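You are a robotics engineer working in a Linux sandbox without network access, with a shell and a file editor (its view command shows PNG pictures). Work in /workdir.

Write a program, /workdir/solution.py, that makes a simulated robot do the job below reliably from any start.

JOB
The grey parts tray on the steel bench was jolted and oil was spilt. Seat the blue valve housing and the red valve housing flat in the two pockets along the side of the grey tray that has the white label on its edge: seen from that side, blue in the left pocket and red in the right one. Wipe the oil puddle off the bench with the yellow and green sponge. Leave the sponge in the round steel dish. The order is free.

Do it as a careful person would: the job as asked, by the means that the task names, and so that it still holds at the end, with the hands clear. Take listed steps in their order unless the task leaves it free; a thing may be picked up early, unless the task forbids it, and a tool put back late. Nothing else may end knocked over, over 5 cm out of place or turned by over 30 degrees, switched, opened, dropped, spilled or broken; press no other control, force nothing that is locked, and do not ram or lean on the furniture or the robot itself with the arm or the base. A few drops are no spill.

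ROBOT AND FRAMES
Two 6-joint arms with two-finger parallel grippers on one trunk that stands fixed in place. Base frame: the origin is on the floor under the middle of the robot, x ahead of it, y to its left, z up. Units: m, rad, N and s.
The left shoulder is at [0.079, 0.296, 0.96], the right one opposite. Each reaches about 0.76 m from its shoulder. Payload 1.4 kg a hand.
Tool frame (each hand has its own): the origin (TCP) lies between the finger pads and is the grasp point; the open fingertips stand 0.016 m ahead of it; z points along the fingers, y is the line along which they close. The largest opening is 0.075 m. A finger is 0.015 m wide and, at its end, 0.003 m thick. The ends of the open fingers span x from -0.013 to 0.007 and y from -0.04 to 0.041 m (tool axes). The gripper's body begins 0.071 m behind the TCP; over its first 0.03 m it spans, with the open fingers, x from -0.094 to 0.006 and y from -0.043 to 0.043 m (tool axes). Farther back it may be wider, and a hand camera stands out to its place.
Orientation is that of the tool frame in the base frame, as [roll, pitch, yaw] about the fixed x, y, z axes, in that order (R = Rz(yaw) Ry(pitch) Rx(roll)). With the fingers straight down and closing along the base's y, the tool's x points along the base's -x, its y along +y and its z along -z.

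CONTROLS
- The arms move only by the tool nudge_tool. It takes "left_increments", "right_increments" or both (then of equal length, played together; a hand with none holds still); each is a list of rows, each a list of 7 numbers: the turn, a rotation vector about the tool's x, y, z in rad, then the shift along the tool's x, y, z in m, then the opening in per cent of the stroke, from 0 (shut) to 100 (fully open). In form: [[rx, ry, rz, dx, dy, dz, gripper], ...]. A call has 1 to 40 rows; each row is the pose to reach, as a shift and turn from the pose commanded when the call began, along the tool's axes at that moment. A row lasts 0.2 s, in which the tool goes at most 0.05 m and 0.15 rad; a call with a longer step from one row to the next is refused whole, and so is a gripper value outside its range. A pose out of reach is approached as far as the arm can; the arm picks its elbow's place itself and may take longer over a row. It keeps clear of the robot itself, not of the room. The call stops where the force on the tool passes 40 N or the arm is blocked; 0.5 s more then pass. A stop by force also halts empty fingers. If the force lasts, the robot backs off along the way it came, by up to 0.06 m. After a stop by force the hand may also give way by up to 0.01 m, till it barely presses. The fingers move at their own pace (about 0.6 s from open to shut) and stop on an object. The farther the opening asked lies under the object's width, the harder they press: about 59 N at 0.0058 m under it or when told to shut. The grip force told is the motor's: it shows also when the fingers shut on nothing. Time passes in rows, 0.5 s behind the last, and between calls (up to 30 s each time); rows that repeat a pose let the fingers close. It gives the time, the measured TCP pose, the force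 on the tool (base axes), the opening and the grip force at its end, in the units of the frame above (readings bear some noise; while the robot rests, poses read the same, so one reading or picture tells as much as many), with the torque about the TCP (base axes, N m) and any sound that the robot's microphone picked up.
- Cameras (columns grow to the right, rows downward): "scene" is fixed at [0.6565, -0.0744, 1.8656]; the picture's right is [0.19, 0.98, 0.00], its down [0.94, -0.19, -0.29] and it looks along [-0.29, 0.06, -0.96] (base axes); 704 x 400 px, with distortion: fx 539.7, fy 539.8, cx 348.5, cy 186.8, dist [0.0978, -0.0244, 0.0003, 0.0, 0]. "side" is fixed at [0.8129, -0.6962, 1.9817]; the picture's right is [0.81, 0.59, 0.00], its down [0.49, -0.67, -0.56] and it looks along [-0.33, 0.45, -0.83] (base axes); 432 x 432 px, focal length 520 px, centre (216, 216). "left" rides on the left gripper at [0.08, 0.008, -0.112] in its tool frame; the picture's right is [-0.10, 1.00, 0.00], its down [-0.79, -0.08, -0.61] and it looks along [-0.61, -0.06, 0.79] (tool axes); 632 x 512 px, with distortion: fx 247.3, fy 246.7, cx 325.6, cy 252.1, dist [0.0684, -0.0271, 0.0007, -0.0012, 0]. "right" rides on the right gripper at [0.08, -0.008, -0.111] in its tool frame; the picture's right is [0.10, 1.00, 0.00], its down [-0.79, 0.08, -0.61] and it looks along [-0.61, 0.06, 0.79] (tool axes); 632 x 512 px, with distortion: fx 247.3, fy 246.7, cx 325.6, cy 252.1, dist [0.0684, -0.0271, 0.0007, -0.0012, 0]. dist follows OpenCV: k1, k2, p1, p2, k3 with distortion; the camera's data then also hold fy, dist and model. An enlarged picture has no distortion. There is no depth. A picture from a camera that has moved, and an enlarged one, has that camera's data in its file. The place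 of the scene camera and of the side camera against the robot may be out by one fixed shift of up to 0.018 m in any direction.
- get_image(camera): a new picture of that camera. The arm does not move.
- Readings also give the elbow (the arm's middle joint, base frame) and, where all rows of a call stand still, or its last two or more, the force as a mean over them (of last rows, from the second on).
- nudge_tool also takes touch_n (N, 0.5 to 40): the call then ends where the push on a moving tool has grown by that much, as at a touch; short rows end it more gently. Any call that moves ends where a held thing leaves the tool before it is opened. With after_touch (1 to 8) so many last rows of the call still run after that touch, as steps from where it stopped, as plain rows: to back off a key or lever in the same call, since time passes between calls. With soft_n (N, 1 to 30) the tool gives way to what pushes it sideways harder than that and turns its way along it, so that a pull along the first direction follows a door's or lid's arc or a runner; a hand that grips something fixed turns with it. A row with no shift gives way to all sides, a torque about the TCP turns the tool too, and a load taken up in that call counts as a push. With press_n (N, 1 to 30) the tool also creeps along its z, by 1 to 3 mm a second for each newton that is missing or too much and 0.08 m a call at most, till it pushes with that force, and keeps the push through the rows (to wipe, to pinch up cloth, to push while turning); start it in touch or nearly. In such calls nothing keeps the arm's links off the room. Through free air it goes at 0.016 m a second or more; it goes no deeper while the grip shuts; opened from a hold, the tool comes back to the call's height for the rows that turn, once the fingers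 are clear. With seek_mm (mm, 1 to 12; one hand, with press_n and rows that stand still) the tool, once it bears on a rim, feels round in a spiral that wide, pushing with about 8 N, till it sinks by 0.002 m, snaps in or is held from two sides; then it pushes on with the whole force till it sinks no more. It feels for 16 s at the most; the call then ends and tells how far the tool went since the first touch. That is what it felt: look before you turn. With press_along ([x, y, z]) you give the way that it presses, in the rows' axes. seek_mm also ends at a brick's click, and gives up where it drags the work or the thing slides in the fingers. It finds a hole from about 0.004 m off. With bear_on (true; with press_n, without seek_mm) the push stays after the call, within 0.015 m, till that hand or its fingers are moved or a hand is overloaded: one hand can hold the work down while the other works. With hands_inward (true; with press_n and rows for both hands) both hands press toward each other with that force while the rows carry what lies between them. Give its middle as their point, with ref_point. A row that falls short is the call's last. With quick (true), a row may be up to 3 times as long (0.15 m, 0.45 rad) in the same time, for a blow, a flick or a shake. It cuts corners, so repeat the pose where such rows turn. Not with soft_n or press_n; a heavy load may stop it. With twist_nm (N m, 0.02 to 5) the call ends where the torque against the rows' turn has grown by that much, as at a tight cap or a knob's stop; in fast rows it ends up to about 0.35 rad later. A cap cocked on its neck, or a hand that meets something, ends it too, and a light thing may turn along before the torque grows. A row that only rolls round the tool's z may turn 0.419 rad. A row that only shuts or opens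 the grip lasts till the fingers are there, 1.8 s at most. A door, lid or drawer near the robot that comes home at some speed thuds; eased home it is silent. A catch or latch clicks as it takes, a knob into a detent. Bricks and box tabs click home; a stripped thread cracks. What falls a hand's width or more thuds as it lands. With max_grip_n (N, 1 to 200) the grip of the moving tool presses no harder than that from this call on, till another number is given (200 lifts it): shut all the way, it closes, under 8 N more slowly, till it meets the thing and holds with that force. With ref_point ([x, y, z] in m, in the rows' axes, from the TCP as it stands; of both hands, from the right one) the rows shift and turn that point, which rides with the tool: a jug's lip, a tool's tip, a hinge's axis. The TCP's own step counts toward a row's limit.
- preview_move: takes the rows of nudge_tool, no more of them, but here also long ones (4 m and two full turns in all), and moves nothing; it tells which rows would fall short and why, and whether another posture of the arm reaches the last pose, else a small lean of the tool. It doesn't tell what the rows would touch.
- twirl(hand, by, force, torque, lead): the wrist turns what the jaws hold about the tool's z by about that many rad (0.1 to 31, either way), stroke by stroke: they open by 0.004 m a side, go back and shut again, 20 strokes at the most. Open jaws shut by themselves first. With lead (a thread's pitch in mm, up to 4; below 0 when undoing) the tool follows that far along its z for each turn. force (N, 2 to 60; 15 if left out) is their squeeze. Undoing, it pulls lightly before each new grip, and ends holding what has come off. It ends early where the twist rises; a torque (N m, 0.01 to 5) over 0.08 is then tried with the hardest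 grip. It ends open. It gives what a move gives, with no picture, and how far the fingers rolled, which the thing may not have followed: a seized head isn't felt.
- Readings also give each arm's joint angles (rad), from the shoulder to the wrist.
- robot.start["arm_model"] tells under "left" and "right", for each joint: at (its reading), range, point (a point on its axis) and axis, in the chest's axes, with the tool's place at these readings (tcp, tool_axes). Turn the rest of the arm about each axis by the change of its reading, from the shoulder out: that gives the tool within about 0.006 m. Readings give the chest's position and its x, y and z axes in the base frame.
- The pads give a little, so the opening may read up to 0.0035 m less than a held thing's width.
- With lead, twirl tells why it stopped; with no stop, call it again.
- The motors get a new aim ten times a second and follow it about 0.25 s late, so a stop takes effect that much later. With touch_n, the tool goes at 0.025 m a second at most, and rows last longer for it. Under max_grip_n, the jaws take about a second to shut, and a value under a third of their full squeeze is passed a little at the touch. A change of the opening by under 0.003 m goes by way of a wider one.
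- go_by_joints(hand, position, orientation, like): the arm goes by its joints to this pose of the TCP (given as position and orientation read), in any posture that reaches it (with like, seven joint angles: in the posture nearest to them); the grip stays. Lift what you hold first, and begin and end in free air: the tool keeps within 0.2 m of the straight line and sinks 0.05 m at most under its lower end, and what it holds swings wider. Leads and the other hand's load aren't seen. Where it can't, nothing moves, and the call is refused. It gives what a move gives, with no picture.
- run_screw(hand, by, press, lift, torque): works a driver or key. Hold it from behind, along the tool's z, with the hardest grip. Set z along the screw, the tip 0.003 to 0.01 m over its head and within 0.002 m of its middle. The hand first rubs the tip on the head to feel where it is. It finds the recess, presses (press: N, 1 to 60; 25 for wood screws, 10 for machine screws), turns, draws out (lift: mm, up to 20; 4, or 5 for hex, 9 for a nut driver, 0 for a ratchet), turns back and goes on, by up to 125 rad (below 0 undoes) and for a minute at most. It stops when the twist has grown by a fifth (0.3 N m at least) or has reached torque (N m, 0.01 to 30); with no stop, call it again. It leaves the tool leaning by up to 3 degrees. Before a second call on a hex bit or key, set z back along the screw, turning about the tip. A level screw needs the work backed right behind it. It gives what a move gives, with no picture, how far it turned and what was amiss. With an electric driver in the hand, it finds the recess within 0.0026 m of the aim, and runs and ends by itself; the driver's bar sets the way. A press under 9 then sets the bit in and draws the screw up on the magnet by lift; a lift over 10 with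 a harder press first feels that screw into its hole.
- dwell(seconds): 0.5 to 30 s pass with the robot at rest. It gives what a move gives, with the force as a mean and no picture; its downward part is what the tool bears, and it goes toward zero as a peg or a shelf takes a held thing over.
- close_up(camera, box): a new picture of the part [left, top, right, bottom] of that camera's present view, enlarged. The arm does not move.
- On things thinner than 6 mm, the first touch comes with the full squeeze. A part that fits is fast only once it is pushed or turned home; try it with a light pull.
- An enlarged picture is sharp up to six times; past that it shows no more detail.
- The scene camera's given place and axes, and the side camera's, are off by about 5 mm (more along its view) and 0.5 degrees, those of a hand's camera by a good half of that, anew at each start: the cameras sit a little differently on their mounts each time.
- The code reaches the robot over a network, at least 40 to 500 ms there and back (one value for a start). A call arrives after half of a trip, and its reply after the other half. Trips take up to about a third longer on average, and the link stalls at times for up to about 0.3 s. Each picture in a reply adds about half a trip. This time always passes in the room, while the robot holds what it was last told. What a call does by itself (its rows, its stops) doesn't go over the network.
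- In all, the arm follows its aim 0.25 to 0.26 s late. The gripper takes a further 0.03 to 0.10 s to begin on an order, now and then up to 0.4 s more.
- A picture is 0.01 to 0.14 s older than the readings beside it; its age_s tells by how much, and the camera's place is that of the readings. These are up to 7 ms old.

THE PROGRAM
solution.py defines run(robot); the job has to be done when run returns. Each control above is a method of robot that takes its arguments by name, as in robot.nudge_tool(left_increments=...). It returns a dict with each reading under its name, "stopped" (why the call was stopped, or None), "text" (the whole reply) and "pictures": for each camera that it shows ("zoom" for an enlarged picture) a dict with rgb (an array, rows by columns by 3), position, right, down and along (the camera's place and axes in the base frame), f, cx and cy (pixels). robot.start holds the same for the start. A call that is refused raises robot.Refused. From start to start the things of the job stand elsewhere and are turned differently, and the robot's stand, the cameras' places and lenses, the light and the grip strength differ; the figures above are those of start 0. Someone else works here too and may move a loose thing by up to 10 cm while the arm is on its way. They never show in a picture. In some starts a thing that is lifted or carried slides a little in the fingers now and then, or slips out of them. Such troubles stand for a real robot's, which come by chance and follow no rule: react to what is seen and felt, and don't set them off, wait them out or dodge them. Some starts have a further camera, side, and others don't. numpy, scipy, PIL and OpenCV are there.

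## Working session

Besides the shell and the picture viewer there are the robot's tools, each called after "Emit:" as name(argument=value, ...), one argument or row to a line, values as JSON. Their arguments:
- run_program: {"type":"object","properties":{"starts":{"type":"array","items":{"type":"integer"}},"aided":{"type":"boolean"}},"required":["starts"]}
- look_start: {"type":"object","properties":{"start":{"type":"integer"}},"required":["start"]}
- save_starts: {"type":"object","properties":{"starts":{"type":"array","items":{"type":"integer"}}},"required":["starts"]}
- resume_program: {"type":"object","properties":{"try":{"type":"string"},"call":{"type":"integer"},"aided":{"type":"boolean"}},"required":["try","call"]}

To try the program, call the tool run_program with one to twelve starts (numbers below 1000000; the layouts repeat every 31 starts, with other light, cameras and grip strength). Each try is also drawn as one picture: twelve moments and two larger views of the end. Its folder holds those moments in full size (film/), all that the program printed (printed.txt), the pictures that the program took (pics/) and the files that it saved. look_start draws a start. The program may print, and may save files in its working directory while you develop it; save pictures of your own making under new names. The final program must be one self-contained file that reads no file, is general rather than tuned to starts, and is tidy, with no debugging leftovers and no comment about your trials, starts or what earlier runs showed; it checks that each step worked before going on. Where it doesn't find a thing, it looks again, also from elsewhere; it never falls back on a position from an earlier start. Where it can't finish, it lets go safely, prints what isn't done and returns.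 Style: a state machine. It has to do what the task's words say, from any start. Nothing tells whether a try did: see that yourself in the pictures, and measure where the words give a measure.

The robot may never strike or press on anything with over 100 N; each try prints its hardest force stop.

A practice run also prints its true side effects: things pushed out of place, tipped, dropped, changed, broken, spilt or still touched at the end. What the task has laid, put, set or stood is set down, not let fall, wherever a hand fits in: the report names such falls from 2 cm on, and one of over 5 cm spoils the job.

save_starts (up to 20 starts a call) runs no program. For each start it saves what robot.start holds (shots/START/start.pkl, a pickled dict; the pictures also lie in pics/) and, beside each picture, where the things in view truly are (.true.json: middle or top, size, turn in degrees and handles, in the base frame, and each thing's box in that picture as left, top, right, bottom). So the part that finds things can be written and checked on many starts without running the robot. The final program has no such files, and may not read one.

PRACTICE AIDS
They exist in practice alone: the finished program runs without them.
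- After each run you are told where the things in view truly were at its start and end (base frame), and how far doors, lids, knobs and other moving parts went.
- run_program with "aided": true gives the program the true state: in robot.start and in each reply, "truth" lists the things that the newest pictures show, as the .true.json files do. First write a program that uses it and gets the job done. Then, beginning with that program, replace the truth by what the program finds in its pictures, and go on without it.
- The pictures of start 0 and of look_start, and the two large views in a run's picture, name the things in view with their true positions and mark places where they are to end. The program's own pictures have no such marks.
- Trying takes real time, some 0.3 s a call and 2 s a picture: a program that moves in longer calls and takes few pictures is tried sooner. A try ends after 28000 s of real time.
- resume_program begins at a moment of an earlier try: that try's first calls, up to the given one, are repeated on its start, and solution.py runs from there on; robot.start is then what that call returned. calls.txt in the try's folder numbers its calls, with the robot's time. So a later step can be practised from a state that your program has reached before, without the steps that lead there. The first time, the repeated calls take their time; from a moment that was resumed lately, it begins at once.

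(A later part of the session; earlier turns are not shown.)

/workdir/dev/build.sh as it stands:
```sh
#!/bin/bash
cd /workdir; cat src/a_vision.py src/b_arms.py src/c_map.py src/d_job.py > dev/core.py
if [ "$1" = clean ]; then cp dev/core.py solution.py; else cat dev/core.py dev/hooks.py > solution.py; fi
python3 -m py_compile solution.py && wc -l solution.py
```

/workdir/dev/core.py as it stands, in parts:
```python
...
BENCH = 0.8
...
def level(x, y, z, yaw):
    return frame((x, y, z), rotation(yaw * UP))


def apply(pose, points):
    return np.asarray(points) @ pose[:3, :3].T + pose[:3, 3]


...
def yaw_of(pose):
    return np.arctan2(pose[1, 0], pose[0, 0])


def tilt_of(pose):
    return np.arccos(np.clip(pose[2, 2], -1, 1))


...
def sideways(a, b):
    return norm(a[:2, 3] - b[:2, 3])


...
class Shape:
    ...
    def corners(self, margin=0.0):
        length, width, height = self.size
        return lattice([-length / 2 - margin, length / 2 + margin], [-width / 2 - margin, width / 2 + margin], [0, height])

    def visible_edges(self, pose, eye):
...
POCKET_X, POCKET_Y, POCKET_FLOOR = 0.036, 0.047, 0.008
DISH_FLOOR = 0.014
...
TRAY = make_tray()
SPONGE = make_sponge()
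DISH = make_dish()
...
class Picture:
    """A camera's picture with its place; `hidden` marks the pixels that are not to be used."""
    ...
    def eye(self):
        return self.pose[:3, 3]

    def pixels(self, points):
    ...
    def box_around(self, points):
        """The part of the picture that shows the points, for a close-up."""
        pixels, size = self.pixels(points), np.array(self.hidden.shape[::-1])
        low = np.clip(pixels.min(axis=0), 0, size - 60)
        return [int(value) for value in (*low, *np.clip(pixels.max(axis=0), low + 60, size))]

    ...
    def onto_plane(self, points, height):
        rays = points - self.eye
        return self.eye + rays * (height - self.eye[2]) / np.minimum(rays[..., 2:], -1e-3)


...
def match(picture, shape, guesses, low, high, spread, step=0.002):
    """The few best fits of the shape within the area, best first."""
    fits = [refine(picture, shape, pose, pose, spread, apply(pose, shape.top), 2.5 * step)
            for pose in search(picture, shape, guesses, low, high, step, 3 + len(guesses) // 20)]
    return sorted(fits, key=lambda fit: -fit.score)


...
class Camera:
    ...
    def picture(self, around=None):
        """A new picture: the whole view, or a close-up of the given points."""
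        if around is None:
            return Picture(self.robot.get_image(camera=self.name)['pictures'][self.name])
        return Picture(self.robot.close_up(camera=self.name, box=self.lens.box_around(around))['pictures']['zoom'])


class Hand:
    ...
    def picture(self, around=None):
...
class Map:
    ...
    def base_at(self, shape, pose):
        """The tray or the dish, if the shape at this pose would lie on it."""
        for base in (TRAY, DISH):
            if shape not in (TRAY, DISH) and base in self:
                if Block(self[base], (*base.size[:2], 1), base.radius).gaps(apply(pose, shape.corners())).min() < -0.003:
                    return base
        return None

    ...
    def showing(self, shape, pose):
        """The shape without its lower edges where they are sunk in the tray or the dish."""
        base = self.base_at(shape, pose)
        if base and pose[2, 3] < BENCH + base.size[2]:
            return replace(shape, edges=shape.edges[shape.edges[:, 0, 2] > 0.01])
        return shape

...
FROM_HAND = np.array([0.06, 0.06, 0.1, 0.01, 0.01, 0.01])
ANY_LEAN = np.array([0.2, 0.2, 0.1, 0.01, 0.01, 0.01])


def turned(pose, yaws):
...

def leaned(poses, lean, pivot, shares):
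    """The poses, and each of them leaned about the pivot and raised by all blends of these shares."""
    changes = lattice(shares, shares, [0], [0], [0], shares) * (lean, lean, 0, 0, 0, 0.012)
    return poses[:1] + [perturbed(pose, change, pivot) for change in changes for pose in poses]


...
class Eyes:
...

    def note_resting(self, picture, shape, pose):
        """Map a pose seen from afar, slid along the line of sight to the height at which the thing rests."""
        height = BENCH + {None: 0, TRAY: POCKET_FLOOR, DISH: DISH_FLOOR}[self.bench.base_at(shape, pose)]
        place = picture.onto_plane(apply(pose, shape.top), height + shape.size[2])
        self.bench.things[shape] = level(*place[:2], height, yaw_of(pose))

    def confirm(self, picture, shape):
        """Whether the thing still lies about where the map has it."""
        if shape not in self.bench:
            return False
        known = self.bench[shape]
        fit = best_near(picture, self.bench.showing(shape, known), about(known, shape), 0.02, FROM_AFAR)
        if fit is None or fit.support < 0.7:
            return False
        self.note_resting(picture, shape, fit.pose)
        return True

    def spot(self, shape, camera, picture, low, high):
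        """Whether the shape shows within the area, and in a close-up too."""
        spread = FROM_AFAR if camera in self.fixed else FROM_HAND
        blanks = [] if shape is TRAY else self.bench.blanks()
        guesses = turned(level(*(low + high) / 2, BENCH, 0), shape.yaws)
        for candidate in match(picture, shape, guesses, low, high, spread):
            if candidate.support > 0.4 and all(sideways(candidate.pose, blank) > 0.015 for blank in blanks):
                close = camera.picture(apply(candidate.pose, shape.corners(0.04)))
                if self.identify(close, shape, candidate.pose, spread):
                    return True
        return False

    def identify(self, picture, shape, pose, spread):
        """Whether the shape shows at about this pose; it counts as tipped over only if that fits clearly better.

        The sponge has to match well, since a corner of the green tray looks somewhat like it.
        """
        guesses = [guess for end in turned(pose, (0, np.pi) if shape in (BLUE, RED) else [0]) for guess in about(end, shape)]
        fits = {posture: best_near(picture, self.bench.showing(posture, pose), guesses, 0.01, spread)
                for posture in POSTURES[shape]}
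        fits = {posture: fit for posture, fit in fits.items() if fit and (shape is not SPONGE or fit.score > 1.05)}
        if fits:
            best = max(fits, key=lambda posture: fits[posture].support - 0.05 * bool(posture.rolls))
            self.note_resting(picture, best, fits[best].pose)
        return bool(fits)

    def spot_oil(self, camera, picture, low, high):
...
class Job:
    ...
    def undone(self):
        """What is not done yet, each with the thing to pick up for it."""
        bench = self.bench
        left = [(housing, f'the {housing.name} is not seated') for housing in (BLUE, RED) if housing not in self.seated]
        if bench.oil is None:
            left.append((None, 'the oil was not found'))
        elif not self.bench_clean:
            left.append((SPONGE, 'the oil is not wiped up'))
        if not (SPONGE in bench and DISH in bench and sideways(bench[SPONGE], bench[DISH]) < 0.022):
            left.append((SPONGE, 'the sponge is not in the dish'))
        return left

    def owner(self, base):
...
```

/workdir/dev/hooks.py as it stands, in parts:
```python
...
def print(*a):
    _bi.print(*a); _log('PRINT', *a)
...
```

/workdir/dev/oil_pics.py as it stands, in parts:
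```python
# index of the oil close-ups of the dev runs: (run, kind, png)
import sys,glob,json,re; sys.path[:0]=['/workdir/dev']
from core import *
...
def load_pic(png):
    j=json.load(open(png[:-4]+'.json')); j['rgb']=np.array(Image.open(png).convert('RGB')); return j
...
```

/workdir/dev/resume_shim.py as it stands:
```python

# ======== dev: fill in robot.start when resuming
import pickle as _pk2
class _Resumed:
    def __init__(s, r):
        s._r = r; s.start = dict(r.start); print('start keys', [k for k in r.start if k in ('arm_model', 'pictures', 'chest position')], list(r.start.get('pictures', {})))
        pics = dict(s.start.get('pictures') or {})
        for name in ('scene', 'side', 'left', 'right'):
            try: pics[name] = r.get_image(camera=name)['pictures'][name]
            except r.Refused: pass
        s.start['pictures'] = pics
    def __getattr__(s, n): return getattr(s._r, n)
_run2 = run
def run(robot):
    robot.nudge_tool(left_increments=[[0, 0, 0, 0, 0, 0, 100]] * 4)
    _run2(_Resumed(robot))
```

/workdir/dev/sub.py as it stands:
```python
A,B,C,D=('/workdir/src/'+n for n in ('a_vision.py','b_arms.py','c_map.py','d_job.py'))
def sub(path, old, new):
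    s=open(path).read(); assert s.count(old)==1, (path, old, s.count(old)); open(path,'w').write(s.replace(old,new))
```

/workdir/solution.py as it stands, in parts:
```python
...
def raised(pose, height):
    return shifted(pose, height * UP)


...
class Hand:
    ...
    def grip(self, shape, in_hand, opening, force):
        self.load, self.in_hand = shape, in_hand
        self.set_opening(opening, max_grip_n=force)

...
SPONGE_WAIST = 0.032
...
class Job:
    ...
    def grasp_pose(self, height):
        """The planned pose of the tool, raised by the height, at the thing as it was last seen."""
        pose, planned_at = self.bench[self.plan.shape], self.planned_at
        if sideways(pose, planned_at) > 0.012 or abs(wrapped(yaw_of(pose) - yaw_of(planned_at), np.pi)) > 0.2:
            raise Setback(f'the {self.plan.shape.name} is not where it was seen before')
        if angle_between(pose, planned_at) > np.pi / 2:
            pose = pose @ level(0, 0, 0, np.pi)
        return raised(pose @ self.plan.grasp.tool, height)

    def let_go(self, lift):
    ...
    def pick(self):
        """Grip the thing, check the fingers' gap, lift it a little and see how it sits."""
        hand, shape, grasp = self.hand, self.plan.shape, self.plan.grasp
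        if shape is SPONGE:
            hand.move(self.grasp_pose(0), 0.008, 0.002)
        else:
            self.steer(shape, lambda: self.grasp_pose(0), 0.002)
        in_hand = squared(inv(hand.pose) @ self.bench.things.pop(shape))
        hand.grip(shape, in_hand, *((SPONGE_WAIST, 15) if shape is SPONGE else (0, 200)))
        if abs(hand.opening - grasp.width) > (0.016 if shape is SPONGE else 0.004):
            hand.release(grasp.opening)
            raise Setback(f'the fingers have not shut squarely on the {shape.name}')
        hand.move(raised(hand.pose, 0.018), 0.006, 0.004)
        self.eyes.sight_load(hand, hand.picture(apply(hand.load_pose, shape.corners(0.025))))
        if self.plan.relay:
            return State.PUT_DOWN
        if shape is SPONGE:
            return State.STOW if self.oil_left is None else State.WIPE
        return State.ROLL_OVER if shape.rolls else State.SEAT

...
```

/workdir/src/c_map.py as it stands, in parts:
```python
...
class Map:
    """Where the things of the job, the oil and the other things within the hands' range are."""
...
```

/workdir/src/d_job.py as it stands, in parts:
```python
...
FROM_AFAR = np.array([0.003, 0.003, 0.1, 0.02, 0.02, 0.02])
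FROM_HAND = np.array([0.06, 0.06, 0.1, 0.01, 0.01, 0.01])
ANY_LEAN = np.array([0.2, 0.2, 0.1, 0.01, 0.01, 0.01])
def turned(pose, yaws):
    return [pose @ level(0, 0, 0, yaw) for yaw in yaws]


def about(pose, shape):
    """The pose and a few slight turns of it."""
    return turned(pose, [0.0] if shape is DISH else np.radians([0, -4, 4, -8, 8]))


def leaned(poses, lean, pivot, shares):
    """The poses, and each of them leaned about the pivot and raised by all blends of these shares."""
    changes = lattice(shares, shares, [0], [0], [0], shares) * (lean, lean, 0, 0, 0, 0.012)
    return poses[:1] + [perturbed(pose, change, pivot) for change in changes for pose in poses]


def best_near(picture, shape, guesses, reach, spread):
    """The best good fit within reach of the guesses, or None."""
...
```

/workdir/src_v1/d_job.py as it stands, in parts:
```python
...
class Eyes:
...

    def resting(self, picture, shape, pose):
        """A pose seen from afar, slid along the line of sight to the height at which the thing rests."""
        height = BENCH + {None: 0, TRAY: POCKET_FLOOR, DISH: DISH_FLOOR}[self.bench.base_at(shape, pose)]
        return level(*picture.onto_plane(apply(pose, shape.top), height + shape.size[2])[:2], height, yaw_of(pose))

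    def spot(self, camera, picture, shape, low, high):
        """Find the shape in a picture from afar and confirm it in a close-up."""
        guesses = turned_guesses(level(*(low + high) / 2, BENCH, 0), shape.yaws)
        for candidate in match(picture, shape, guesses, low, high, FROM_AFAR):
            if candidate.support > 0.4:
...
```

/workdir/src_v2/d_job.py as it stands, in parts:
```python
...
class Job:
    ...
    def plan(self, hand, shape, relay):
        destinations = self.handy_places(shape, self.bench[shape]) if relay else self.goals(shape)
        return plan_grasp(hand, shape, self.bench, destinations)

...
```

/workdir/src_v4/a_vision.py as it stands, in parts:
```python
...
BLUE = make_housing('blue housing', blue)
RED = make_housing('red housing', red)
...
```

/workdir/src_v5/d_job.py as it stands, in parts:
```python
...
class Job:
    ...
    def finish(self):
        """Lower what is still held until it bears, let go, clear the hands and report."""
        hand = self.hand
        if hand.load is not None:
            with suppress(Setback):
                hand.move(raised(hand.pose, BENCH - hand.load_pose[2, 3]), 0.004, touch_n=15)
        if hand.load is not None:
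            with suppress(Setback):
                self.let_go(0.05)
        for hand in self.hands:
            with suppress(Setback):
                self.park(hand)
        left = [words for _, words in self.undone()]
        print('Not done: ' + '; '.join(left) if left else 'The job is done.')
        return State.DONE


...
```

```bash
cd /workdir/dev && cat > t_lean.py <<'E'
import sys,glob,time; sys.path[:0]=['/workdir/dev']
from oil_pics import *
def ps(p): return f'({p[0,3]*1000:.0f},{p[1,3]*1000:.0f},{p[2,3]*1000:.0f}) yaw{np.degrees(yaw_of(p)):.0f} up{np.degrees(p[:2,2]).round()}'
b=Map(); b.things[DISH]=level(0.487,-0.319,BENCH,0)
R='/workdir/runs/035_start205/pics/'; ims=[]
for f in sorted(glob.glob(R+'*.png')):
    n=int(f.split('/')[-1][:3])
    if n<163: continue
    p=Picture(load_pic(f)); px=p.pixels(np.array([0.492,-0.295,0.85])); h,w=p.hidden.shape
    if not (0.05*w<px[0]<0.95*w and 0.05*h<px[1]<0.95*h): continue
    far=p.eye[2]>1.5; spread=FROM_AFAR if far else FROM_HAND
    low,high=np.array([0.36,-0.45]),np.array([0.62,-0.15])
    c=match(p,SPONGE,turned(level(*(low+high)/2,BENCH,0),SPONGE.yaws),low,high,spread)[0]
    pose=level(*p.onto_plane(apply(c.pose,SPONGE.top),BENCH+0.056)[:2],BENCH+0.024,yaw_of(c.pose)); t=time.time()
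    g=best_near(p,SPONGE,leaned(about(pose,SPONGE),0.25,pose[:3,3],(-1.4,-0.5,0.5,1.4)),0.02,ANY_LEAN)
    print(f.split('/')[-1],'far' if far else 'hand',f'px/mm {p.focal[0]/norm(p.eye-pose[:3,3])/1000:.1f}',f'cand s{c.support:.2f} c{c.colour:.2f}',ps(c.pose),'| lean',g and f's{g.support:.2f} c{g.colour:.2f} {ps(g.pose)}',round(time.time()-t,1))
    if g:
        im=np.clip(p.rgb,0,255).astype(np.uint8).copy()
        for u in p.pixels(SPONGE.visible_edges(g.pose,p.eye)[0]): cv2.circle(im,tuple(np.round(u).astype(int).tolist()),1,(255,0,255),-1)
        x0,y0,x1,y1=p.box_around(apply(g.pose,SPONGE.corners(0.035))); im=cv2.resize(im[y0:y1,x0:x1],(240,240)); cv2.putText(im,str(n),(3,16),0,.55,(255,0,0),2); ims.append(im)
ims=ims[:15]
while len(ims)%5: ims.append(0*ims[0])
cv2.imwrite('/workdir/view/lean.png',np.vstack([np.hstack(ims[i:i+5]) for i in range(0,len(ims),5)])[...,::-1])
E
python3 t_lean.py
```

```text
163_scene.png far px/mm 0.5 cand s0.46 c0.85 (484,-333,806) yaw10 up[ 0. -0.] | lean s0.91 c1.00 (496,-308,848) yaw0 up[ -5. -20.] 0.7
164_zoom.png far px/mm 1.8 cand s0.31 c0.85 (485,-329,811) yaw9 up[0. 0.] | lean s0.84 c1.00 (495,-308,846) yaw2 up[ -7. -19.] 0.7
165_zoom.png far px/mm 1.7 cand s0.31 c0.85 (487,-345,807) yaw12 up[0. 0.] | lean s0.84 c1.00 (495,-309,844) yaw2 up[ -7. -19.] 0.7
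171_zoom.png far px/mm 0.6 cand s0.45 c0.85 (484,-333,805) yaw10 up[ 0. -0.] | lean s0.93 c1.00 (497,-306,850) yaw1 up[ -6. -20.] 0.7
176_zoom.png far px/mm 0.6 cand s0.45 c0.85 (480,-360,782) yaw11 up[-0. -0.] | lean s0.93 c1.00 (497,-305,852) yaw1 up[ -6. -20.] 0.7
177_zoom.png far px/mm 1.8 cand s0.33 c0.85 (485,-328,811) yaw11 up[-0. -0.] | lean s0.84 c1.00 (495,-309,845) yaw2 up[ -7. -19.] 0.7
178_zoom.png far px/mm 1.8 cand s0.31 c0.85 (487,-343,809) yaw11 up[0. 0.] | lean s0.84 c1.00 (495,-309,845) yaw2 up[ -7. -19.] 0.7
184_zoom.png hand px/mm 0.7 cand s0.57 c1.00 (471,-296,804) yaw1 up[ 1. -6.] | lean s0.94 c1.00 (497,-300,837) yaw2 up[ -5. -22.] 0.7
189_zoom.png hand px/mm 0.6 cand s0.54 c1.00 (473,-296,803) yaw10 up[-0. -2.] | lean s0.94 c1.00 (499,-301,841) yaw1 up[ -5. -22.] 0.7
190_zoom.png hand px/mm 1.9 cand s0.52 c0.80 (467,-294,803) yaw4 up[-0. -1.] | lean s0.93 c1.00 (499,-300,839) yaw1 up[ -5. -22.] 0.7
192_zoom.png hand px/mm 2.0 cand s0.43 c1.00 (470,-299,799) yaw4 up[ 1. -2.] | lean s0.93 c1.00 (499,-301,839) yaw1 up[ -5. -22.] 0.5
204_left.png hand px/mm 0.4 cand s0.38 c0.37 (550,-330,800) yaw-1 up[ 0. -1.] | lean None 0.5
207_right.png hand px/mm 0.7 cand s0.43 c0.78 (545,-302,801) yaw69 up[-1. -1.] | lean None 0.5
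208_zoom.png hand px/mm 3.4 cand s0.38 c0.81 (544,-301,800) yaw69 up[ 1. -1.] | lean None 0.5
209_zoom.png hand px/mm 3.1 cand s0.38 c0.81 (546,-301,797) yaw68 up[ 1. -1.] | lean None 0.7
210_zoom.png hand px/mm 3.4 cand s0.36 c0.81 (544,-302,800) yaw68 up[ 1. -1.] | lean None 0.8
211_zoom.png hand px/mm 3.0 cand s0.37 c0.81 (547,-301,798) yaw69 up[-0. -2.] | lean None 0.7
213_right.png hand px/mm 0.9 cand s0.45 c0.56 (521,-287,798) yaw1 up[-1.  0.] | lean s0.88 c1.00 (513,-287,839) yaw-1 up[-10. -21.] 0.6
214_zoom.png hand px/mm 2.5 cand s0.34 c0.71 (516,-287,806) yaw-1 up[2. 1.] | lean s0.90 c1.00 (513,-287,840) yaw-2 up[-11. -20.] 0.5
215_zoom.png hand px/mm 2.5 cand s0.35 c0.81 (519,-286,801) yaw-1 up[2. 2.] | lean s0.90 c1.00 (513,-287,840) yaw-2 up[-11. -20.] 0.5
216_zoom.png hand px/mm 2.5 cand s0.34 c0.81 (520,-286,803) yaw-1 up[0. 1.] | lean s0.90 c1.00 (513,-287,840) yaw-2 up[-11. -20.] 0.5
225_right.png hand px/mm 0.6 cand s0.35 c0.58 (522,-315,802) yaw172 up[-2.  1.] | lean s0.75 c1.00 (491,-267,833) yaw177 up[ -9. -23.] 0.6
```

View /workdir/view/lean.png

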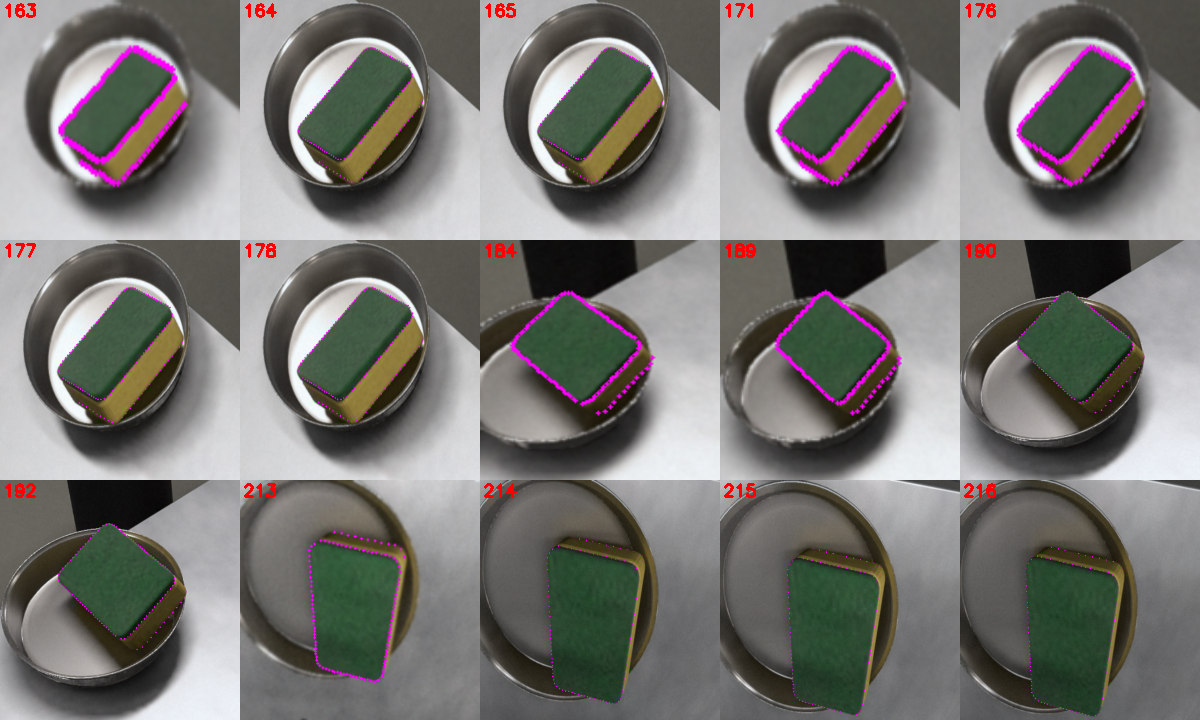

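```bash
cd /workdir/dev && python3 - <<'E'
from sub import *
sub(D,'''ANY_LEAN = np.array([0.2, 0.2, 0.1, 0.01, 0.01, 0.01])
''','''ANY_LEAN = np.array([0.2, 0.2, 0.1, 0.01, 0.01, 0.01])
LEANING = np.radians(14)
''')
sub(D,'''    def note_resting(self, picture, shape, pose):
        """Map a pose seen from afar, slid along the line of sight to the height at which the thing rests."""
        height = BENCH + {None: 0, TRAY: POCKET_FLOOR, DISH: DISH_FLOOR}[self.bench.base_at(shape, pose)]
        place = picture.onto_plane(apply(pose, shape.top), height + shape.size[2])
        self.bench.things[shape] = level(*place[:2], height, yaw_of(pose))
''','''    def resting(self, picture, shape, pose):
        """A pose seen from afar, set level and slid along the line of sight to the height at which the thing rests."""
        height = BENCH + {None: 0, TRAY: POCKET_FLOOR, DISH: DISH_FLOOR}[self.bench.base_at(shape, pose)]
        place = picture.onto_plane(apply(pose, shape.top), height + shape.size[2])
        return level(*place[:2], height, yaw_of(pose))

    def note(self, picture, shape, pose):
        self.bench.things[shape] = pose if tilt_of(pose) > LEANING else self.resting(picture, shape, pose)
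''')
sub(D,'''        self.note_resting(picture, shape, fit.pose)
''','''        self.note(picture, shape, fit.pose)
''')
sub(D,'''                if self.identify(close, shape, candidate.pose, spread):
''','''                if self.identify(close, shape, candidate.pose, spread) or self.identify_leaning(close, shape, candidate.pose):
''')
sub(D,'''        guesses = [guess for end in turned(pose, (0, np.pi) if shape in (BLUE, RED) else [0]) for guess in about(end, shape)]
        fits = {posture: best_near(picture, self.bench.showing(posture, pose), guesses, 0.01, spread)
''','''        fits = {posture: best_near(picture, self.bench.showing(posture, pose), either_way(pose, shape), 0.01, spread)
''')
sub(D,'''            self.note_resting(picture, best, fits[best].pose)
        return bool(fits)
''','''            self.note(picture, best, fits[best].pose)
        return bool(fits)

    def identify_leaning(self, picture, shape, pose):
        """Whether the shape shows clearly at about this pose, leaning on the tray or the dish."""
        if self.bench.base_at(shape, pose) is None:
            return False
        pose = self.resting(picture, shape, pose)
        guesses = leaned(either_way(pose, shape), 0.25, pose[:3, 3], (-1.4, -0.5, 0.5, 1.4))
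        fit = best_near(picture, shape, guesses, 0.02, ANY_LEAN)
        if fit is None or fit.support < 0.75:
            return False
        self.note(picture, shape, fit.pose)
        return True
''')
sub(D,'''def leaned(poses, lean, pivot, shares):
''','''def either_way(pose, shape):
    """The same, and for a housing, whose ends differ, also turned end for end."""
    return [guess for end in turned(pose, (0, np.pi) if shape in (BLUE, RED) else [0]) for guess in about(end, shape)]


def leaned(poses, lean, pivot, shares):
''')
sub(D,'''        if not (SPONGE in bench and DISH in bench and sideways(bench[SPONGE], bench[DISH]) < 0.022):
            left.append((SPONGE, 'the sponge is not in the dish'))
''','''        if not (SPONGE in bench and DISH in bench
                and sideways(bench[SPONGE], bench[DISH]) < 0.022 and tilt_of(bench[SPONGE]) <= LEANING):
            left.append((SPONGE, 'the sponge does not lie flat in the dish'))
''')
E
./build.sh; cd ..; awk 'length>126' solution.py | head -5; awk '{print length}' dev/core.py | sort -n | tail -3; grep -n note_resting dev/*.py | head
```

```text
1868 solution.py
        self.pose = frame(data['position'], Rotation.from_matrix(np.c_[data['right'], data['down'], data['along']]).as_matrix())
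        ways, most_roll = [(turn, width, width + room, cost) for turn in (0, 2) for room, cost in ((0.026, 0), (0.014, 6))], 12
        tool = tool_pose((0, 0, 0), np.arctan2(outward[1], outward[0]) - side * np.pi / 2, np.radians([side * roll, -pitch, 0]))
        stations = [self.goals(shape)] + ([self.on_oil(self.oil_left)] if shape is SPONGE and self.oil_left is not None else [])
    return f'({p[0,3]*1000:.1f},{p[1,3]*1000:.1f},{p[2,3]*1000:.1f}) yaw{np.degrees(yaw_of(p)):.1f} tilt{min(np.degrees(tilt_of(p)),180-np.degrees(tilt_of(p))):.1f}'
128
128
128
dev/core_prev.py:982:    def note_resting(self, picture, shape, pose):
dev/core_prev.py:996:        self.note_resting(picture, shape, fit.pose)
dev/core_prev.py:1022:            self.note_resting(picture, best, fits[best].pose)
```

```bash
cd /workdir && dev/build.sh && cat dev/resume_shim.py >> solution.py
```

```text
1868 solution.py
```

Emit:
resume_program(
  try="035_start205",
  call=135,
)

```text
start 205: the program ran to its end; ended at 371 s after 168 calls; force stops 0; side effects: sponge tipped; sponge is still touched; picture: runs/040_start205/film.png
truly, at the start (base frame, m): valve housing middle [0.475, 0.08, 0.811], turned -49.0 degrees; grey tray first pocket top [0.524, 0.327, 0.808], turned -90.0 degrees; valve housing middle [0.59, 0.094, 0.811], turned -38.0 degrees; grey tray second pocket top [0.524, 0.233, 0.808], turned -90.0 degrees; sponge middle [0.469, -0.012, 0.816]; screw dish top [0.487, -0.319, 0.814], turned 89.0 degrees; steel parts dish middle [0.487, -0.319, 0.821], turned 89.0 degrees; part tray middle [0.56, 0.28, 0.808], turned -90.0 degrees; valve housing middle [0.596, 0.233, 0.819], turned -90.0 degrees; valve housing middle [0.596, 0.327, 0.819],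 turned -90.0 degrees
truly, at the end (base frame, m): valve housing middle [0.521, 0.327, 0.819], turned -90.0 degrees; grey tray first pocket top [0.524, 0.327, 0.808], turned -90.0 degrees; valve housing middle [0.527, 0.235, 0.819], turned -90.0 degrees; grey tray second pocket top [0.524, 0.233, 0.808], turned -90.0 degrees; sponge middle [0.225, -0.439, 0.994]; screw dish top [0.487, -0.319, 0.814], turned 90.0 degrees; steel parts dish middle [0.487, -0.319, 0.821], turned 90.0 degrees
truly, parts that move: tools drawer slides from 0 (shut) to 400 (open) mm: 0 at the start, 0 to 0 on the way, 0 at the end; spares drawer slides from 0 (shut) to 400 (open) mm: 0 at the start, 0 to 0 on the way, 0 at the end; cell lamp switch turns from 0 (shut) to 90 (open) degrees: 90 at the start, 90 to 90 on the way, 90 at the end; reset button slides from 0 (shut) to 4 (open) mm: -0 at the start, -0 to -0 on the way, -0 at the end; shuttle switch turns from 0 (shut) to 90 (open) degrees: 0 at the start, 0 to 0 on the way, 0 at the end; start button slides from 0 (shut) to 4 (open) mm: -0 at the start, -0 to -0 on the way, -0 at the end
start keys ['chest position', 'pictures', 'arm_model'] []
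PICK: the sponge is not in the fingers
Not done: the oil was not found; the sponge does not lie flat in the dish
calls 163 clock 371.1 cpu 31
```

```bash
cd /workdir && grep -n "STATE\|PRINT\|grip\|plan.*sponge" runs/040_start205/log.txt | cut -c1-200 | head -60; awk '/STATE APPROACH sponge/{f=1} f' runs/040_start205/log.txt | head -60 | cut -c1-220; ls runs/040_start205/*.jpg | grep -i "sponge\|load\|steel" | tr '\n' ' '
```

```text
1:[  0    0.0] PRINT start keys ['chest position', 'pictures', 'arm_model'] []
2:[  0  189.6] STATE SURVEY None
22:[ 13  196.1] STATE SEARCH None
33:[ 31  229.0] STATE CHOOSE None
34:[ 31  229.0] STATE READ_LABEL None
40:[ 34  232.2] STATE CHOOSE None
43:[ 34  232.2]    plan right sponge  (494.6,-310.2,843.0) yaw2.0 tilt20.0 tool (489.6,-318.8,867.6) yaw-178.0 tilt20.0 open 0.075 base 0.0 2.8   0.1s
44:[ 34  232.2] STATE APPROACH red housing
50:[ 36  238.3] STATE SURVEY red housing
64:[ 45  245.3] STATE SEARCH red housing
75:[ 63  272.4] STATE CHOOSE red housing
77:[ 63  272.4]    plan right sponge  (492.3,-315.7,835.5) yaw1.9 tilt20.1 tool (487.2,-324.3,860.2) yaw-178.1 tilt20.1 open 0.075 base 0.0 2.8   0.0s
78:[ 63  272.4] STATE APPROACH blue housing
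86:[ 65  275.9] STATE SURVEY blue housing
99:[ 73  281.9] STATE SEARCH blue housing
110:[ 91  309.2] STATE CHOOSE blue housing
111:[ 91  309.2]    plan right sponge  (490.7,-319.4,829.7) yaw1.0 tilt20.0 tool (486.1,-328.1,854.4) yaw-179.0 tilt20.0 open 0.075 base 0.0 2.7   0.0s
112:[ 91  309.2] STATE APPROACH sponge
119:[ 93  312.3]    plan right sponge  (492.1,-325.0,833.8) yaw-2.6 tilt20.6 tool (486.2,-333.3,858.3) yaw177.4 tilt20.6 open 0.075 base 0.0 0.2   0.0s
125:[ 96  316.0] STATE PICK sponge
127:[ 98  321.8]  grip (0.032,) 0.032 2.2 (484.5,-330.7,847.4) yaw177.3 tilt23.8 
129:[ 99  323.2] PRINT PICK: the sponge is not in the fingers
130:[ 99  323.2] STATE RECOVER sponge
132:[100  324.9] STATE SURVEY sponge
163:[134  327.8] STATE SEARCH sponge
187:[163  371.1] STATE CHOOSE sponge
188:[163  371.1] STATE FINISH sponge
189:[163  371.1] PRINT Not done: the oil was not found; the sponge does not lie flat in the dish
190:[163  371.1] PRINT calls 163 clock 371.1 cpu 31
[ 91  309.2] STATE APPROACH sponge
[ 92  312.3]  move right 11 (482.5,-336.2,919.2) yaw-179.0 tilt19.8 miss [-0.5  1.7  1.6] 0.2 F [-12.2, 1.1, -3.7] open 0.0745 0.1  
[ 93  312.3]    fit steel dish  0.04 OK  s0.78 c1.00 (497.8,-335.4,796.3) yaw0.3 tilt1.0
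[ 93  312.3]    fit steel dish  0.05 OK  s0.78 c1.00 (497.8,-335.4,796.3) yaw0.3 tilt1.0
[ 93  312.3]    err right [ -6.  -29.9   3.9] [ 0.6  0.9 -1.4]
[ 93  312.3]    fit sponge  0.04 OK  s0.87 c1.00 (492.2,-324.9,833.7) yaw-2.7 tilt20.8
[ 93  312.3]    fit sponge  0.05 OK  s0.87 c1.00 (492.1,-325.0,833.8) yaw-2.6 tilt20.6
[ 93  312.3]    plan right sponge  (492.1,-325.0,833.8) yaw-2.6 tilt20.6 tool (486.2,-333.3,858.3) yaw177.4 tilt20.6 open 0.075 base 0.0 0.2   0.0s
[ 94  314.8]  move right 1 (485.8,-332.9,916.8) yaw177.5 tilt20.4 miss [-0.4  0.4  0. ] 0.4 F [11.2, -2.6, 1.1] open 0.0745 0.1  
[ 95  316.0]  move right 3 (484.3,-333.6,891.0) yaw177.5 tilt20.5 miss [-1.9 -0.3 -0.8] 0.6 F [-7.7, 0.6, -0.1] open 0.0745 0.1  
[ 96  316.0]    fit steel dish  0.015 OK  s0.91 c1.00 (483.7,-353.6,806.4) yaw-1.7 tilt1.5
[ 96  316.0]    err right [ -2.9 -29.3  -2.2] [ 1.5  2.  -0.8]
[ 96  316.0]    fit sponge  0.015 OK  s0.91 c1.00 (492.8,-321.4,828.2) yaw-2.4 tilt23.9
[ 96  316.0] STATE PICK sponge
[ 97  318.1]  move right 5 (486.1,-331.4,850.2) yaw177.5 tilt23.5 miss [-0.7 -0.1 -2. ] 0.4 F [9.0, -0.1, 0.4] open 0.0745 0.0  
[ 98  321.8]  grip (0.032,) 0.032 2.2 (484.5,-330.7,847.4) yaw177.3 tilt23.8 
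[ 99  323.2]  move right 4 (487.6,-330.7,869.4) yaw177.5 tilt23.9 miss [3.1 0.  4. ] 0.5 F [-0.3, -0.2, -2.0] open 0.032 1.6  
[ 99  323.2] PRINT PICK: the sponge is not in the fingers
[ 99  323.2] STATE RECOVER sponge
[100  324.9]  move right 5 (489.0,-330.9,926.7) yaw177.5 tilt23.6 miss [ 1.4 -0.2  7.3] 1.3 F [-0.3, 0.1, -3.1] open 0.032 1.7  
[100  324.9] STATE SURVEY sponge
[101  327.8]  move right 11 (220.1,-479.4,1003.7) yaw134.1 tilt0.9 miss [0.1 0.6 3.7] 0.9 F [5.0, -3.1, 3.2] open 0.032 1.1  
[102  327.8]    fit grey tray  0.02 OK  s0.82 c0.65 (566.8,262.4,817.8) yaw-0.2 tilt0.0
[102  327.8]    fit steel dish  0.02 OK  s0.84 c1.00 (486.4,-347.9,805.1) yaw-0.9 tilt0.1
[103  327.8]    fit sponge  0.01 BAD s0.54 c0.70 (739.2,25.1,828.2) yaw177.5 tilt0.0
[104  327.8]    fit sponge  0.01 BAD s0.55 c0.70 (739.2,25.1,828.3) yaw-2.5 tilt0.0
[105  327.8]    fit sponge  0.01 BAD s0.54 c0.70 (740.1,13.5,783.2) yaw-2.5 tilt0.0
[106  327.8]    fit sponge  0.01 BAD s0.47 c0.56 (725.3,35.7,808.5) yaw87.7 tilt0.0
[108  327.8]    fit sponge  0.01 BAD s0.55 c0.45 (728.6,116.3,807.2) yaw87.4 tilt0.0
[109  327.8]    fit sponge  0.01 BAD s0.54 c0.45 (728.6,116.2,806.9) yaw87.3 tilt0.0
[110  327.8]    fit sponge  0.01 BAD s0.55 c0.45 (728.6,116.3,807.1) yaw87.3 tilt0.0
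[111  327.8]    fit sponge  0.01 BAD s0.41 c0.47 (742.9,100.3,805.4) yaw177.3 tilt0.0
[113  327.8]    fit sponge  0.01 BAD s0.54 c0.70 (739.2,25.1,828.3) yaw177.5 tilt0.0
[114  327.8]    fit sponge  0.01 BAD s0.54 c0.70 (740.1,13.4,783.2) yaw-2.5 tilt0.0
[115  327.8]    fit sponge  0.01 BAD s0.54 c0.70 (740.1,13.4,783.2) yaw-2.5 tilt0.0
[116  327.8]    fit sponge  0.01 BAD s0.47 c0.56 (725.3,34.4,804.0) yaw87.7 tilt0.0
[119  327.8]    fit sponge  0.01 BAD s0.53 c0.00 (745.2,134.5,805.5) yaw-2.1 tilt0.0
[120  327.8]    fit sponge  0.01 BAD s0.52 c0.00 (741.2,148.5,793.6) yaw177.9 tilt0.0
[121  327.8]    fit sponge  0.01 BAD s0.52 c0.12 (752.6,122.4,802.7) yaw88.0 tilt0.0
[122  327.8]    fit sponge  0.01 BAD s0.49 c0.16 (752.6,122.6,802.6) yaw88.1 tilt0.0
[124  327.8]    fit sponge  0.01 BAD s0.45 c0.15 (734.8,17.8,789.8) yaw-2.1 tilt0.0
[125  327.8]    fit sponge  0.01 BAD s0.46 c0.15 (736.6,13.6,794.7) yaw-2.1 tilt0.0
[126  327.8]    fit sponge  0.01 BAD s0.51 c0.39 (748.8,21.7,802.7) yaw87.9 tilt0.0
[127  327.8]    fit sponge  0.01 BAD s0.52 c0.39 (748.8,21.9,802.4) yaw87.9 tilt0.0
[128  327.8]    fit blue housing  0.02 OK  s0.96 c0.95 (526.4,310.5,813.0) yaw89.6 tilt0.0
[128  327.8]    fit red housing  0.02 OK  s0.95 c0.83 (530.6,217.9,810.6) yaw89.7 tilt0.0
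[134  327.8]    map grey tray 0 (564.7,263.1,800.0) yaw-0.2 tilt0.0
[134  327.8]    map steel dish 0 (485.3,-351.1,800.0) yaw-0.9 tilt0.0
[134  327.8]    map blue housing 0 (525.6,311.0,808.0) yaw89.6 tilt0.0
[134  327.8]    map red housing 0 (530.2,217.8,808.0) yaw89.7 tilt0.0
[134  327.8]    others [([0.771, 0.078], [0.196, 0.15, 0.045]), ([0.773, -0.217], [0.088, 0.066, 0.17])]
[134  327.8] STATE SEARCH sponge
[135  341.8]  move left 9 (335.8,318.3,1003.1) yaw179.9 tilt17.4 miss [-4.2 -1.7  3.1] 0.3 F [-1.8, 0.0, -1.1] open 0.0745 0.0  
[137  343.9]  move left 5 (476.9,320.8,998.3) yaw180.0 tilt16.9 miss [-3.1  0.8 -1.7] 0.3 F [-11.2, -0.3, -5.1] open 0.0745 0.2  
[139  343.9]    fit sponge  0.01 BAD s0.58 c0.00 (694.3,146.6,799.6) yaw87.9 tilt0.9
[140  347.0]  move left 8 (463.5,101.4,999.3) yaw179.9 tilt17.3 miss [ 3.5  1.4 -0.7] 0.2 F [-6.7, 3.6, -3.9] open 0.0745 0.1  
[142  347.0]    fit sponge  0.01 BAD s0.64 c0.00 (698.1,138.3,807.7) yaw-2.6 tilt1.4
[143  347.0]    fit sponge  0.01 BAD s0.53 c0.00 (686.9,125.6,802.1) yaw88.1 tilt1.0
[144  347.0]    fit sponge  0.01 BAD s0.53 c0.00 (685.8,125.5,802.9) yaw88.1 tilt1.2
[145  347.0]    fit sponge  0.01 BAD s0.53 c0.00 (688.5,125.9,800.9) yaw88.0 tilt0.9
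runs/040_start205/f005_01_sponge_BAD.jpg runs/040_start205/f005_02_sponge.jpg runs/040_start205/f093_21_steel.jpg runs/040_start205/f093_22_steel.jpg runs/040_start205/f093_24_sponge.jpg runs/040_start205/f093_25_sponge.jpg runs/040_start205/f096_27_steel.jpg runs/040_start205/f096_29_sponge.jpg runs/040_start205/f103_30_sponge_BAD.jpg runs/040_start205/f104_31_sponge_BAD.jpg runs/040_start205/f105_32_sponge_BAD.jpg runs/040_start205/f106_33_sponge_BAD.jpg runs/040_start205/f108_34_sponge_BAD.jpg runs/040_start205/f109_35_sponge_BAD.jpg runs/040_start205/f110_36_sponge_BAD.jpg runs/040_start205/f111_37_sponge_BAD.jpg runs/040_start205/f113_38_sponge_BAD.jpg runs/040_start205/f114_39_sponge_BAD.jpg runs/040_start205/f115_40_sponge_BAD.jpg runs/040_start205/f116_41_sponge_BAD.jpg runs/040_start205/f119_42_sponge_BAD.jpg runs/040_start205/f120_43_sponge_BAD.jpg runs/040_start205/f121_44_sponge_BAD.jpg runs/040_start205/f122_45_sponge_BAD.jpg runs/040_start205/f124_46_sponge_BAD.jpg runs/040_start205/f125_47_sponge_BAD.jpg runs/040_start205/f126_48_sponge_BAD.jpg runs/040_start205/f127_49_sponge_BAD.jpg runs/040_start205/f139_50_sponge_BAD.jpg runs/040_start205/f142_51_sponge_BAD.jpg runs/040_start205/f143_52_sponge_BAD.jpg runs/040_start205/f144_53_sponge_BAD.jpg runs/040_start205/f145_54_sponge_BAD.jpg runs/040_start205/f151_55_sponge_BAD.jpg runs/040_start205/f151_56_sponge_BAD.jpg runs/040_start205/f154_57_sponge_BAD.jpg runs/040_start205/f154_58_sponge_BAD.jpg runs/040_start205/f155_59_sponge_BAD.jpg runs/040_start205/f158_60_sponge_BAD.jpg runs/040_start205/f161_61_sponge_BAD.jpg runs/040_start205/f162_62_sponge_BAD.jpg 
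```

View /workdir/runs/040_start205/film.png

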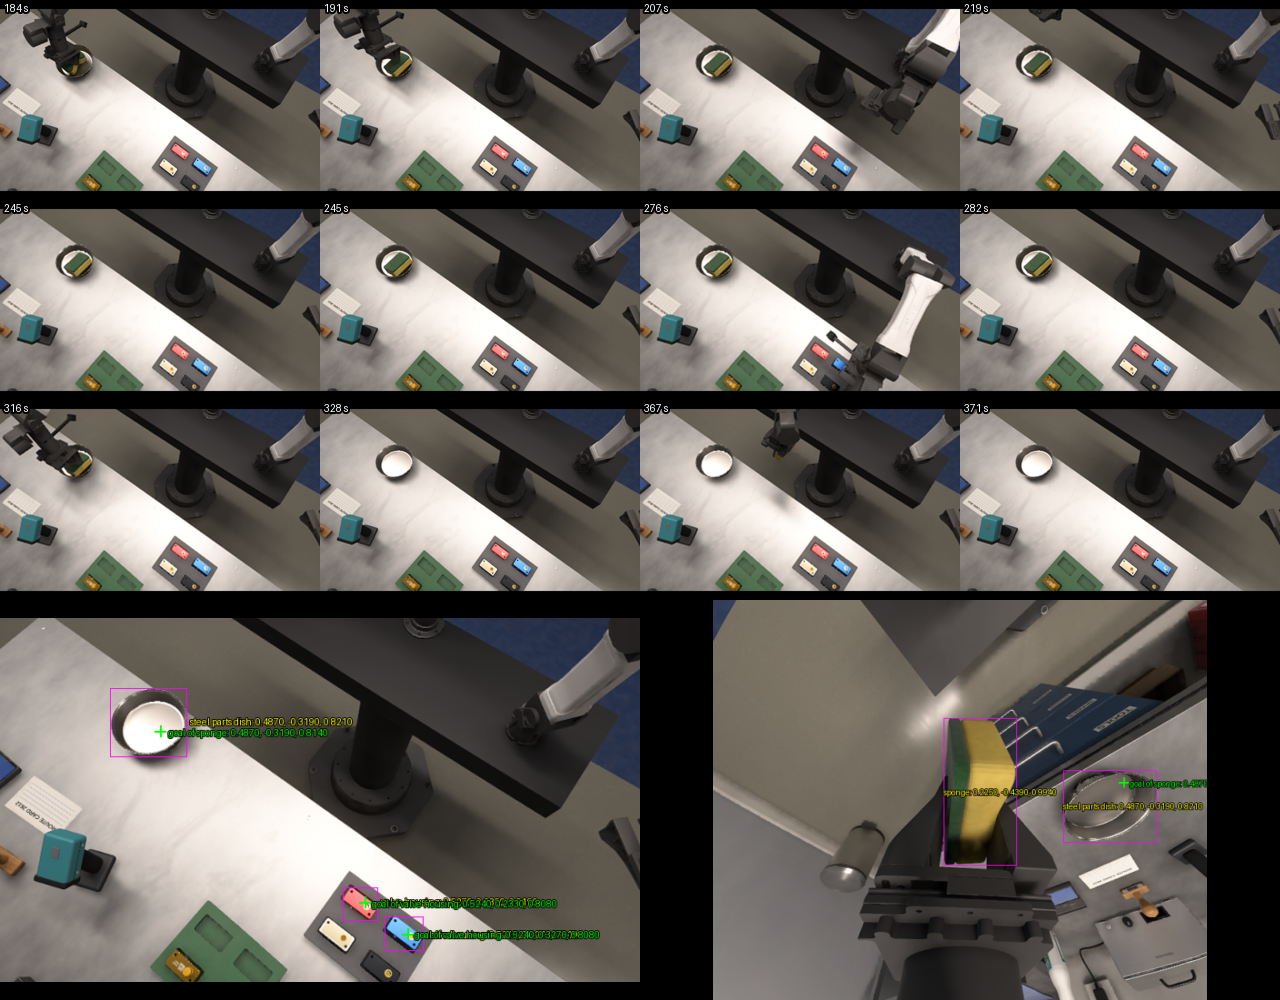

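```bash
cd /workdir && grep -h "grip (0.032" runs/0[2-3]*/log.txt | awk '{for(i=1;i<=NF;i++) if($i=="(0.032,)") print $(i+1), $(i+2)}' | sort -k2 -n | awk '{printf "%s/%s ", $1, $2}'; echo; grep -h "grip (0,)" runs/0[2-3]*/log.txt | awk '{for(i=1;i<=NF;i++) if($i=="(0,)") print $(i+2)}' | sort -n | sed -n '1,5p;$p' | tr '\n' ' '; grep -h "open 0.03[0-9]* " runs/02[3-9]*/log.txt | grep "move right" | awk '{for(i=1;i<=NF;i++) if($i=="open") print $(i+2)}' | sort -n | sed -n '1,12p' | tr '\n' ' '
```

```text
0.0347/8.6 0.0408/8.6 0.0332/8.7 0.0351/8.7 0.0393/8.8 0.0416/8.8 0.0344/8.9 0.0354/8.9 0.0367/8.9 0.0389/8.9 0.0332/9.0 0.0338/9.0 0.0388/9.0 0.0401/9.0 0.0358/9.1 0.0375/9.1 0.0336/9.2 0.0356/9.2 0.036/9.2 0.0372/9.2 0.0372/9.2 0.0375/9.2 0.0385/9.2 0.0394/9.2 0.0412/9.2 0.0355/9.3 0.036/9.3 0.0363/9.3 0.0367/9.3 0.0386/9.3 0.039/9.3 0.0394/9.3 0.034/9.4 0.0344/9.4 0.0367/9.4 0.0378/9.4 0.0406/9.4 0.033/9.5 0.0335/9.5 0.0351/9.5 0.0354/9.5 0.0389/9.5 0.0395/9.5 0.0319/9.6 0.0346/9.6 0.0377/9.6 0.0329/9.7 
49.1 49.2 49.3 49.4 49.7 60.2 6.4 7.0 7.5 7.5 7.5 7.5 7.6 7.6 7.6 7.6 7.7 7.7 
```

```bash
cd /workdir/dev && python3 - <<'E'
from sub import *
sub(D,'''        hand.grip(shape, in_hand, *((SPONGE_WAIST, 15) if shape is SPONGE else (0, 200)))
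        if abs(hand.opening - grasp.width) > (0.016 if shape is SPONGE else 0.004):
''','''        with suppress(Setback):
            hand.grip(shape, in_hand, *((SPONGE_WAIST, 15) if shape is SPONGE else (0, 200)))
        if hand.squeeze < 5 or abs(hand.opening - grasp.width) > (0.016 if shape is SPONGE else 0.004):
''')
sub(D,'''"""Grip the thing, check the fingers' gap, lift it a little and see how it sits."""''','''"""Grip the thing, check the fingers' gap and squeeze, lift it a little and see how it sits."""''')
sub(D,'''        """The planned pose of the tool, raised by the height, at the thing as it was last seen."""
''','''        """The planned pose of the tool at the thing as it was last seen, raised along the thing's own axis."""
''')
sub(D,'''        return raised(pose @ self.plan.grasp.tool, height)
''','''        return pose @ raised(self.plan.grasp.tool, height)
''')
E
./build.sh; cat resume_shim.py >> ../solution.py
```

```text
1869 solution.py
```

Emit:
resume_program(
  try="035_start205",
  call=135,
)

```text
start 205: the program ran to its end; ended at 366 s after 139 calls; force stops 0; side effects: none; picture: runs/041_start205/film.png
truly, at the start (base frame, m): valve housing middle [0.475, 0.08, 0.811], turned -49.0 degrees; grey tray first pocket top [0.524, 0.327, 0.808], turned -90.0 degrees; valve housing middle [0.59, 0.094, 0.811], turned -38.0 degrees; grey tray second pocket top [0.524, 0.233, 0.808], turned -90.0 degrees; sponge middle [0.469, -0.012, 0.816]; screw dish top [0.487, -0.319, 0.814], turned 89.0 degrees; steel parts dish middle [0.487, -0.319, 0.821], turned 89.0 degrees; part tray middle [0.56, 0.28, 0.808], turned -90.0 degrees; valve housing middle [0.596, 0.233, 0.819], turned -90.0 degrees; valve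 housing middle [0.596, 0.327, 0.819], turned -90.0 degrees
truly, at the end (base frame, m): valve housing middle [0.521, 0.327, 0.819], turned -90.0 degrees; grey tray first pocket top [0.524, 0.327, 0.808], turned -90.0 degrees; valve housing middle [0.527, 0.235, 0.819], turned -90.0 degrees; grey tray second pocket top [0.524, 0.233, 0.808], turned -90.0 degrees; sponge middle [0.488, -0.319, 0.83]; screw dish top [0.487, -0.319, 0.814], turned 90.0 degrees; steel parts dish middle [0.487, -0.319, 0.821], turned 90.0 degrees
truly, parts that move: tools drawer slides from 0 (shut) to 400 (open) mm: 0 at the start, 0 to 0 on the way, 0 at the end; spares drawer slides from 0 (shut) to 400 (open) mm: 0 at the start, 0 to 0 on the way, 0 at the end; cell lamp switch turns from 0 (shut) to 90 (open) degrees: 90 at the start, 90 to 90 on the way, 90 at the end; reset button slides from 0 (shut) to 4 (open) mm: -0 at the start, -0 to -0 on the way, -0 at the end; shuttle switch turns from 0 (shut) to 90 (open) degrees: 0 at the start, 0 to 0 on the way, 0 at the end; start button slides from 0 (shut) to 4 (open) mm: -0 at the start, -0 to -0 on the way, -0 at the end
start keys ['chest position', 'pictures', 'arm_model'] []
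Not done: the oil was not found
calls 134 clock 366.2 cpu 24
```

```bash
cd /workdir && dev/build.sh
```

```text
1869 solution.py
```

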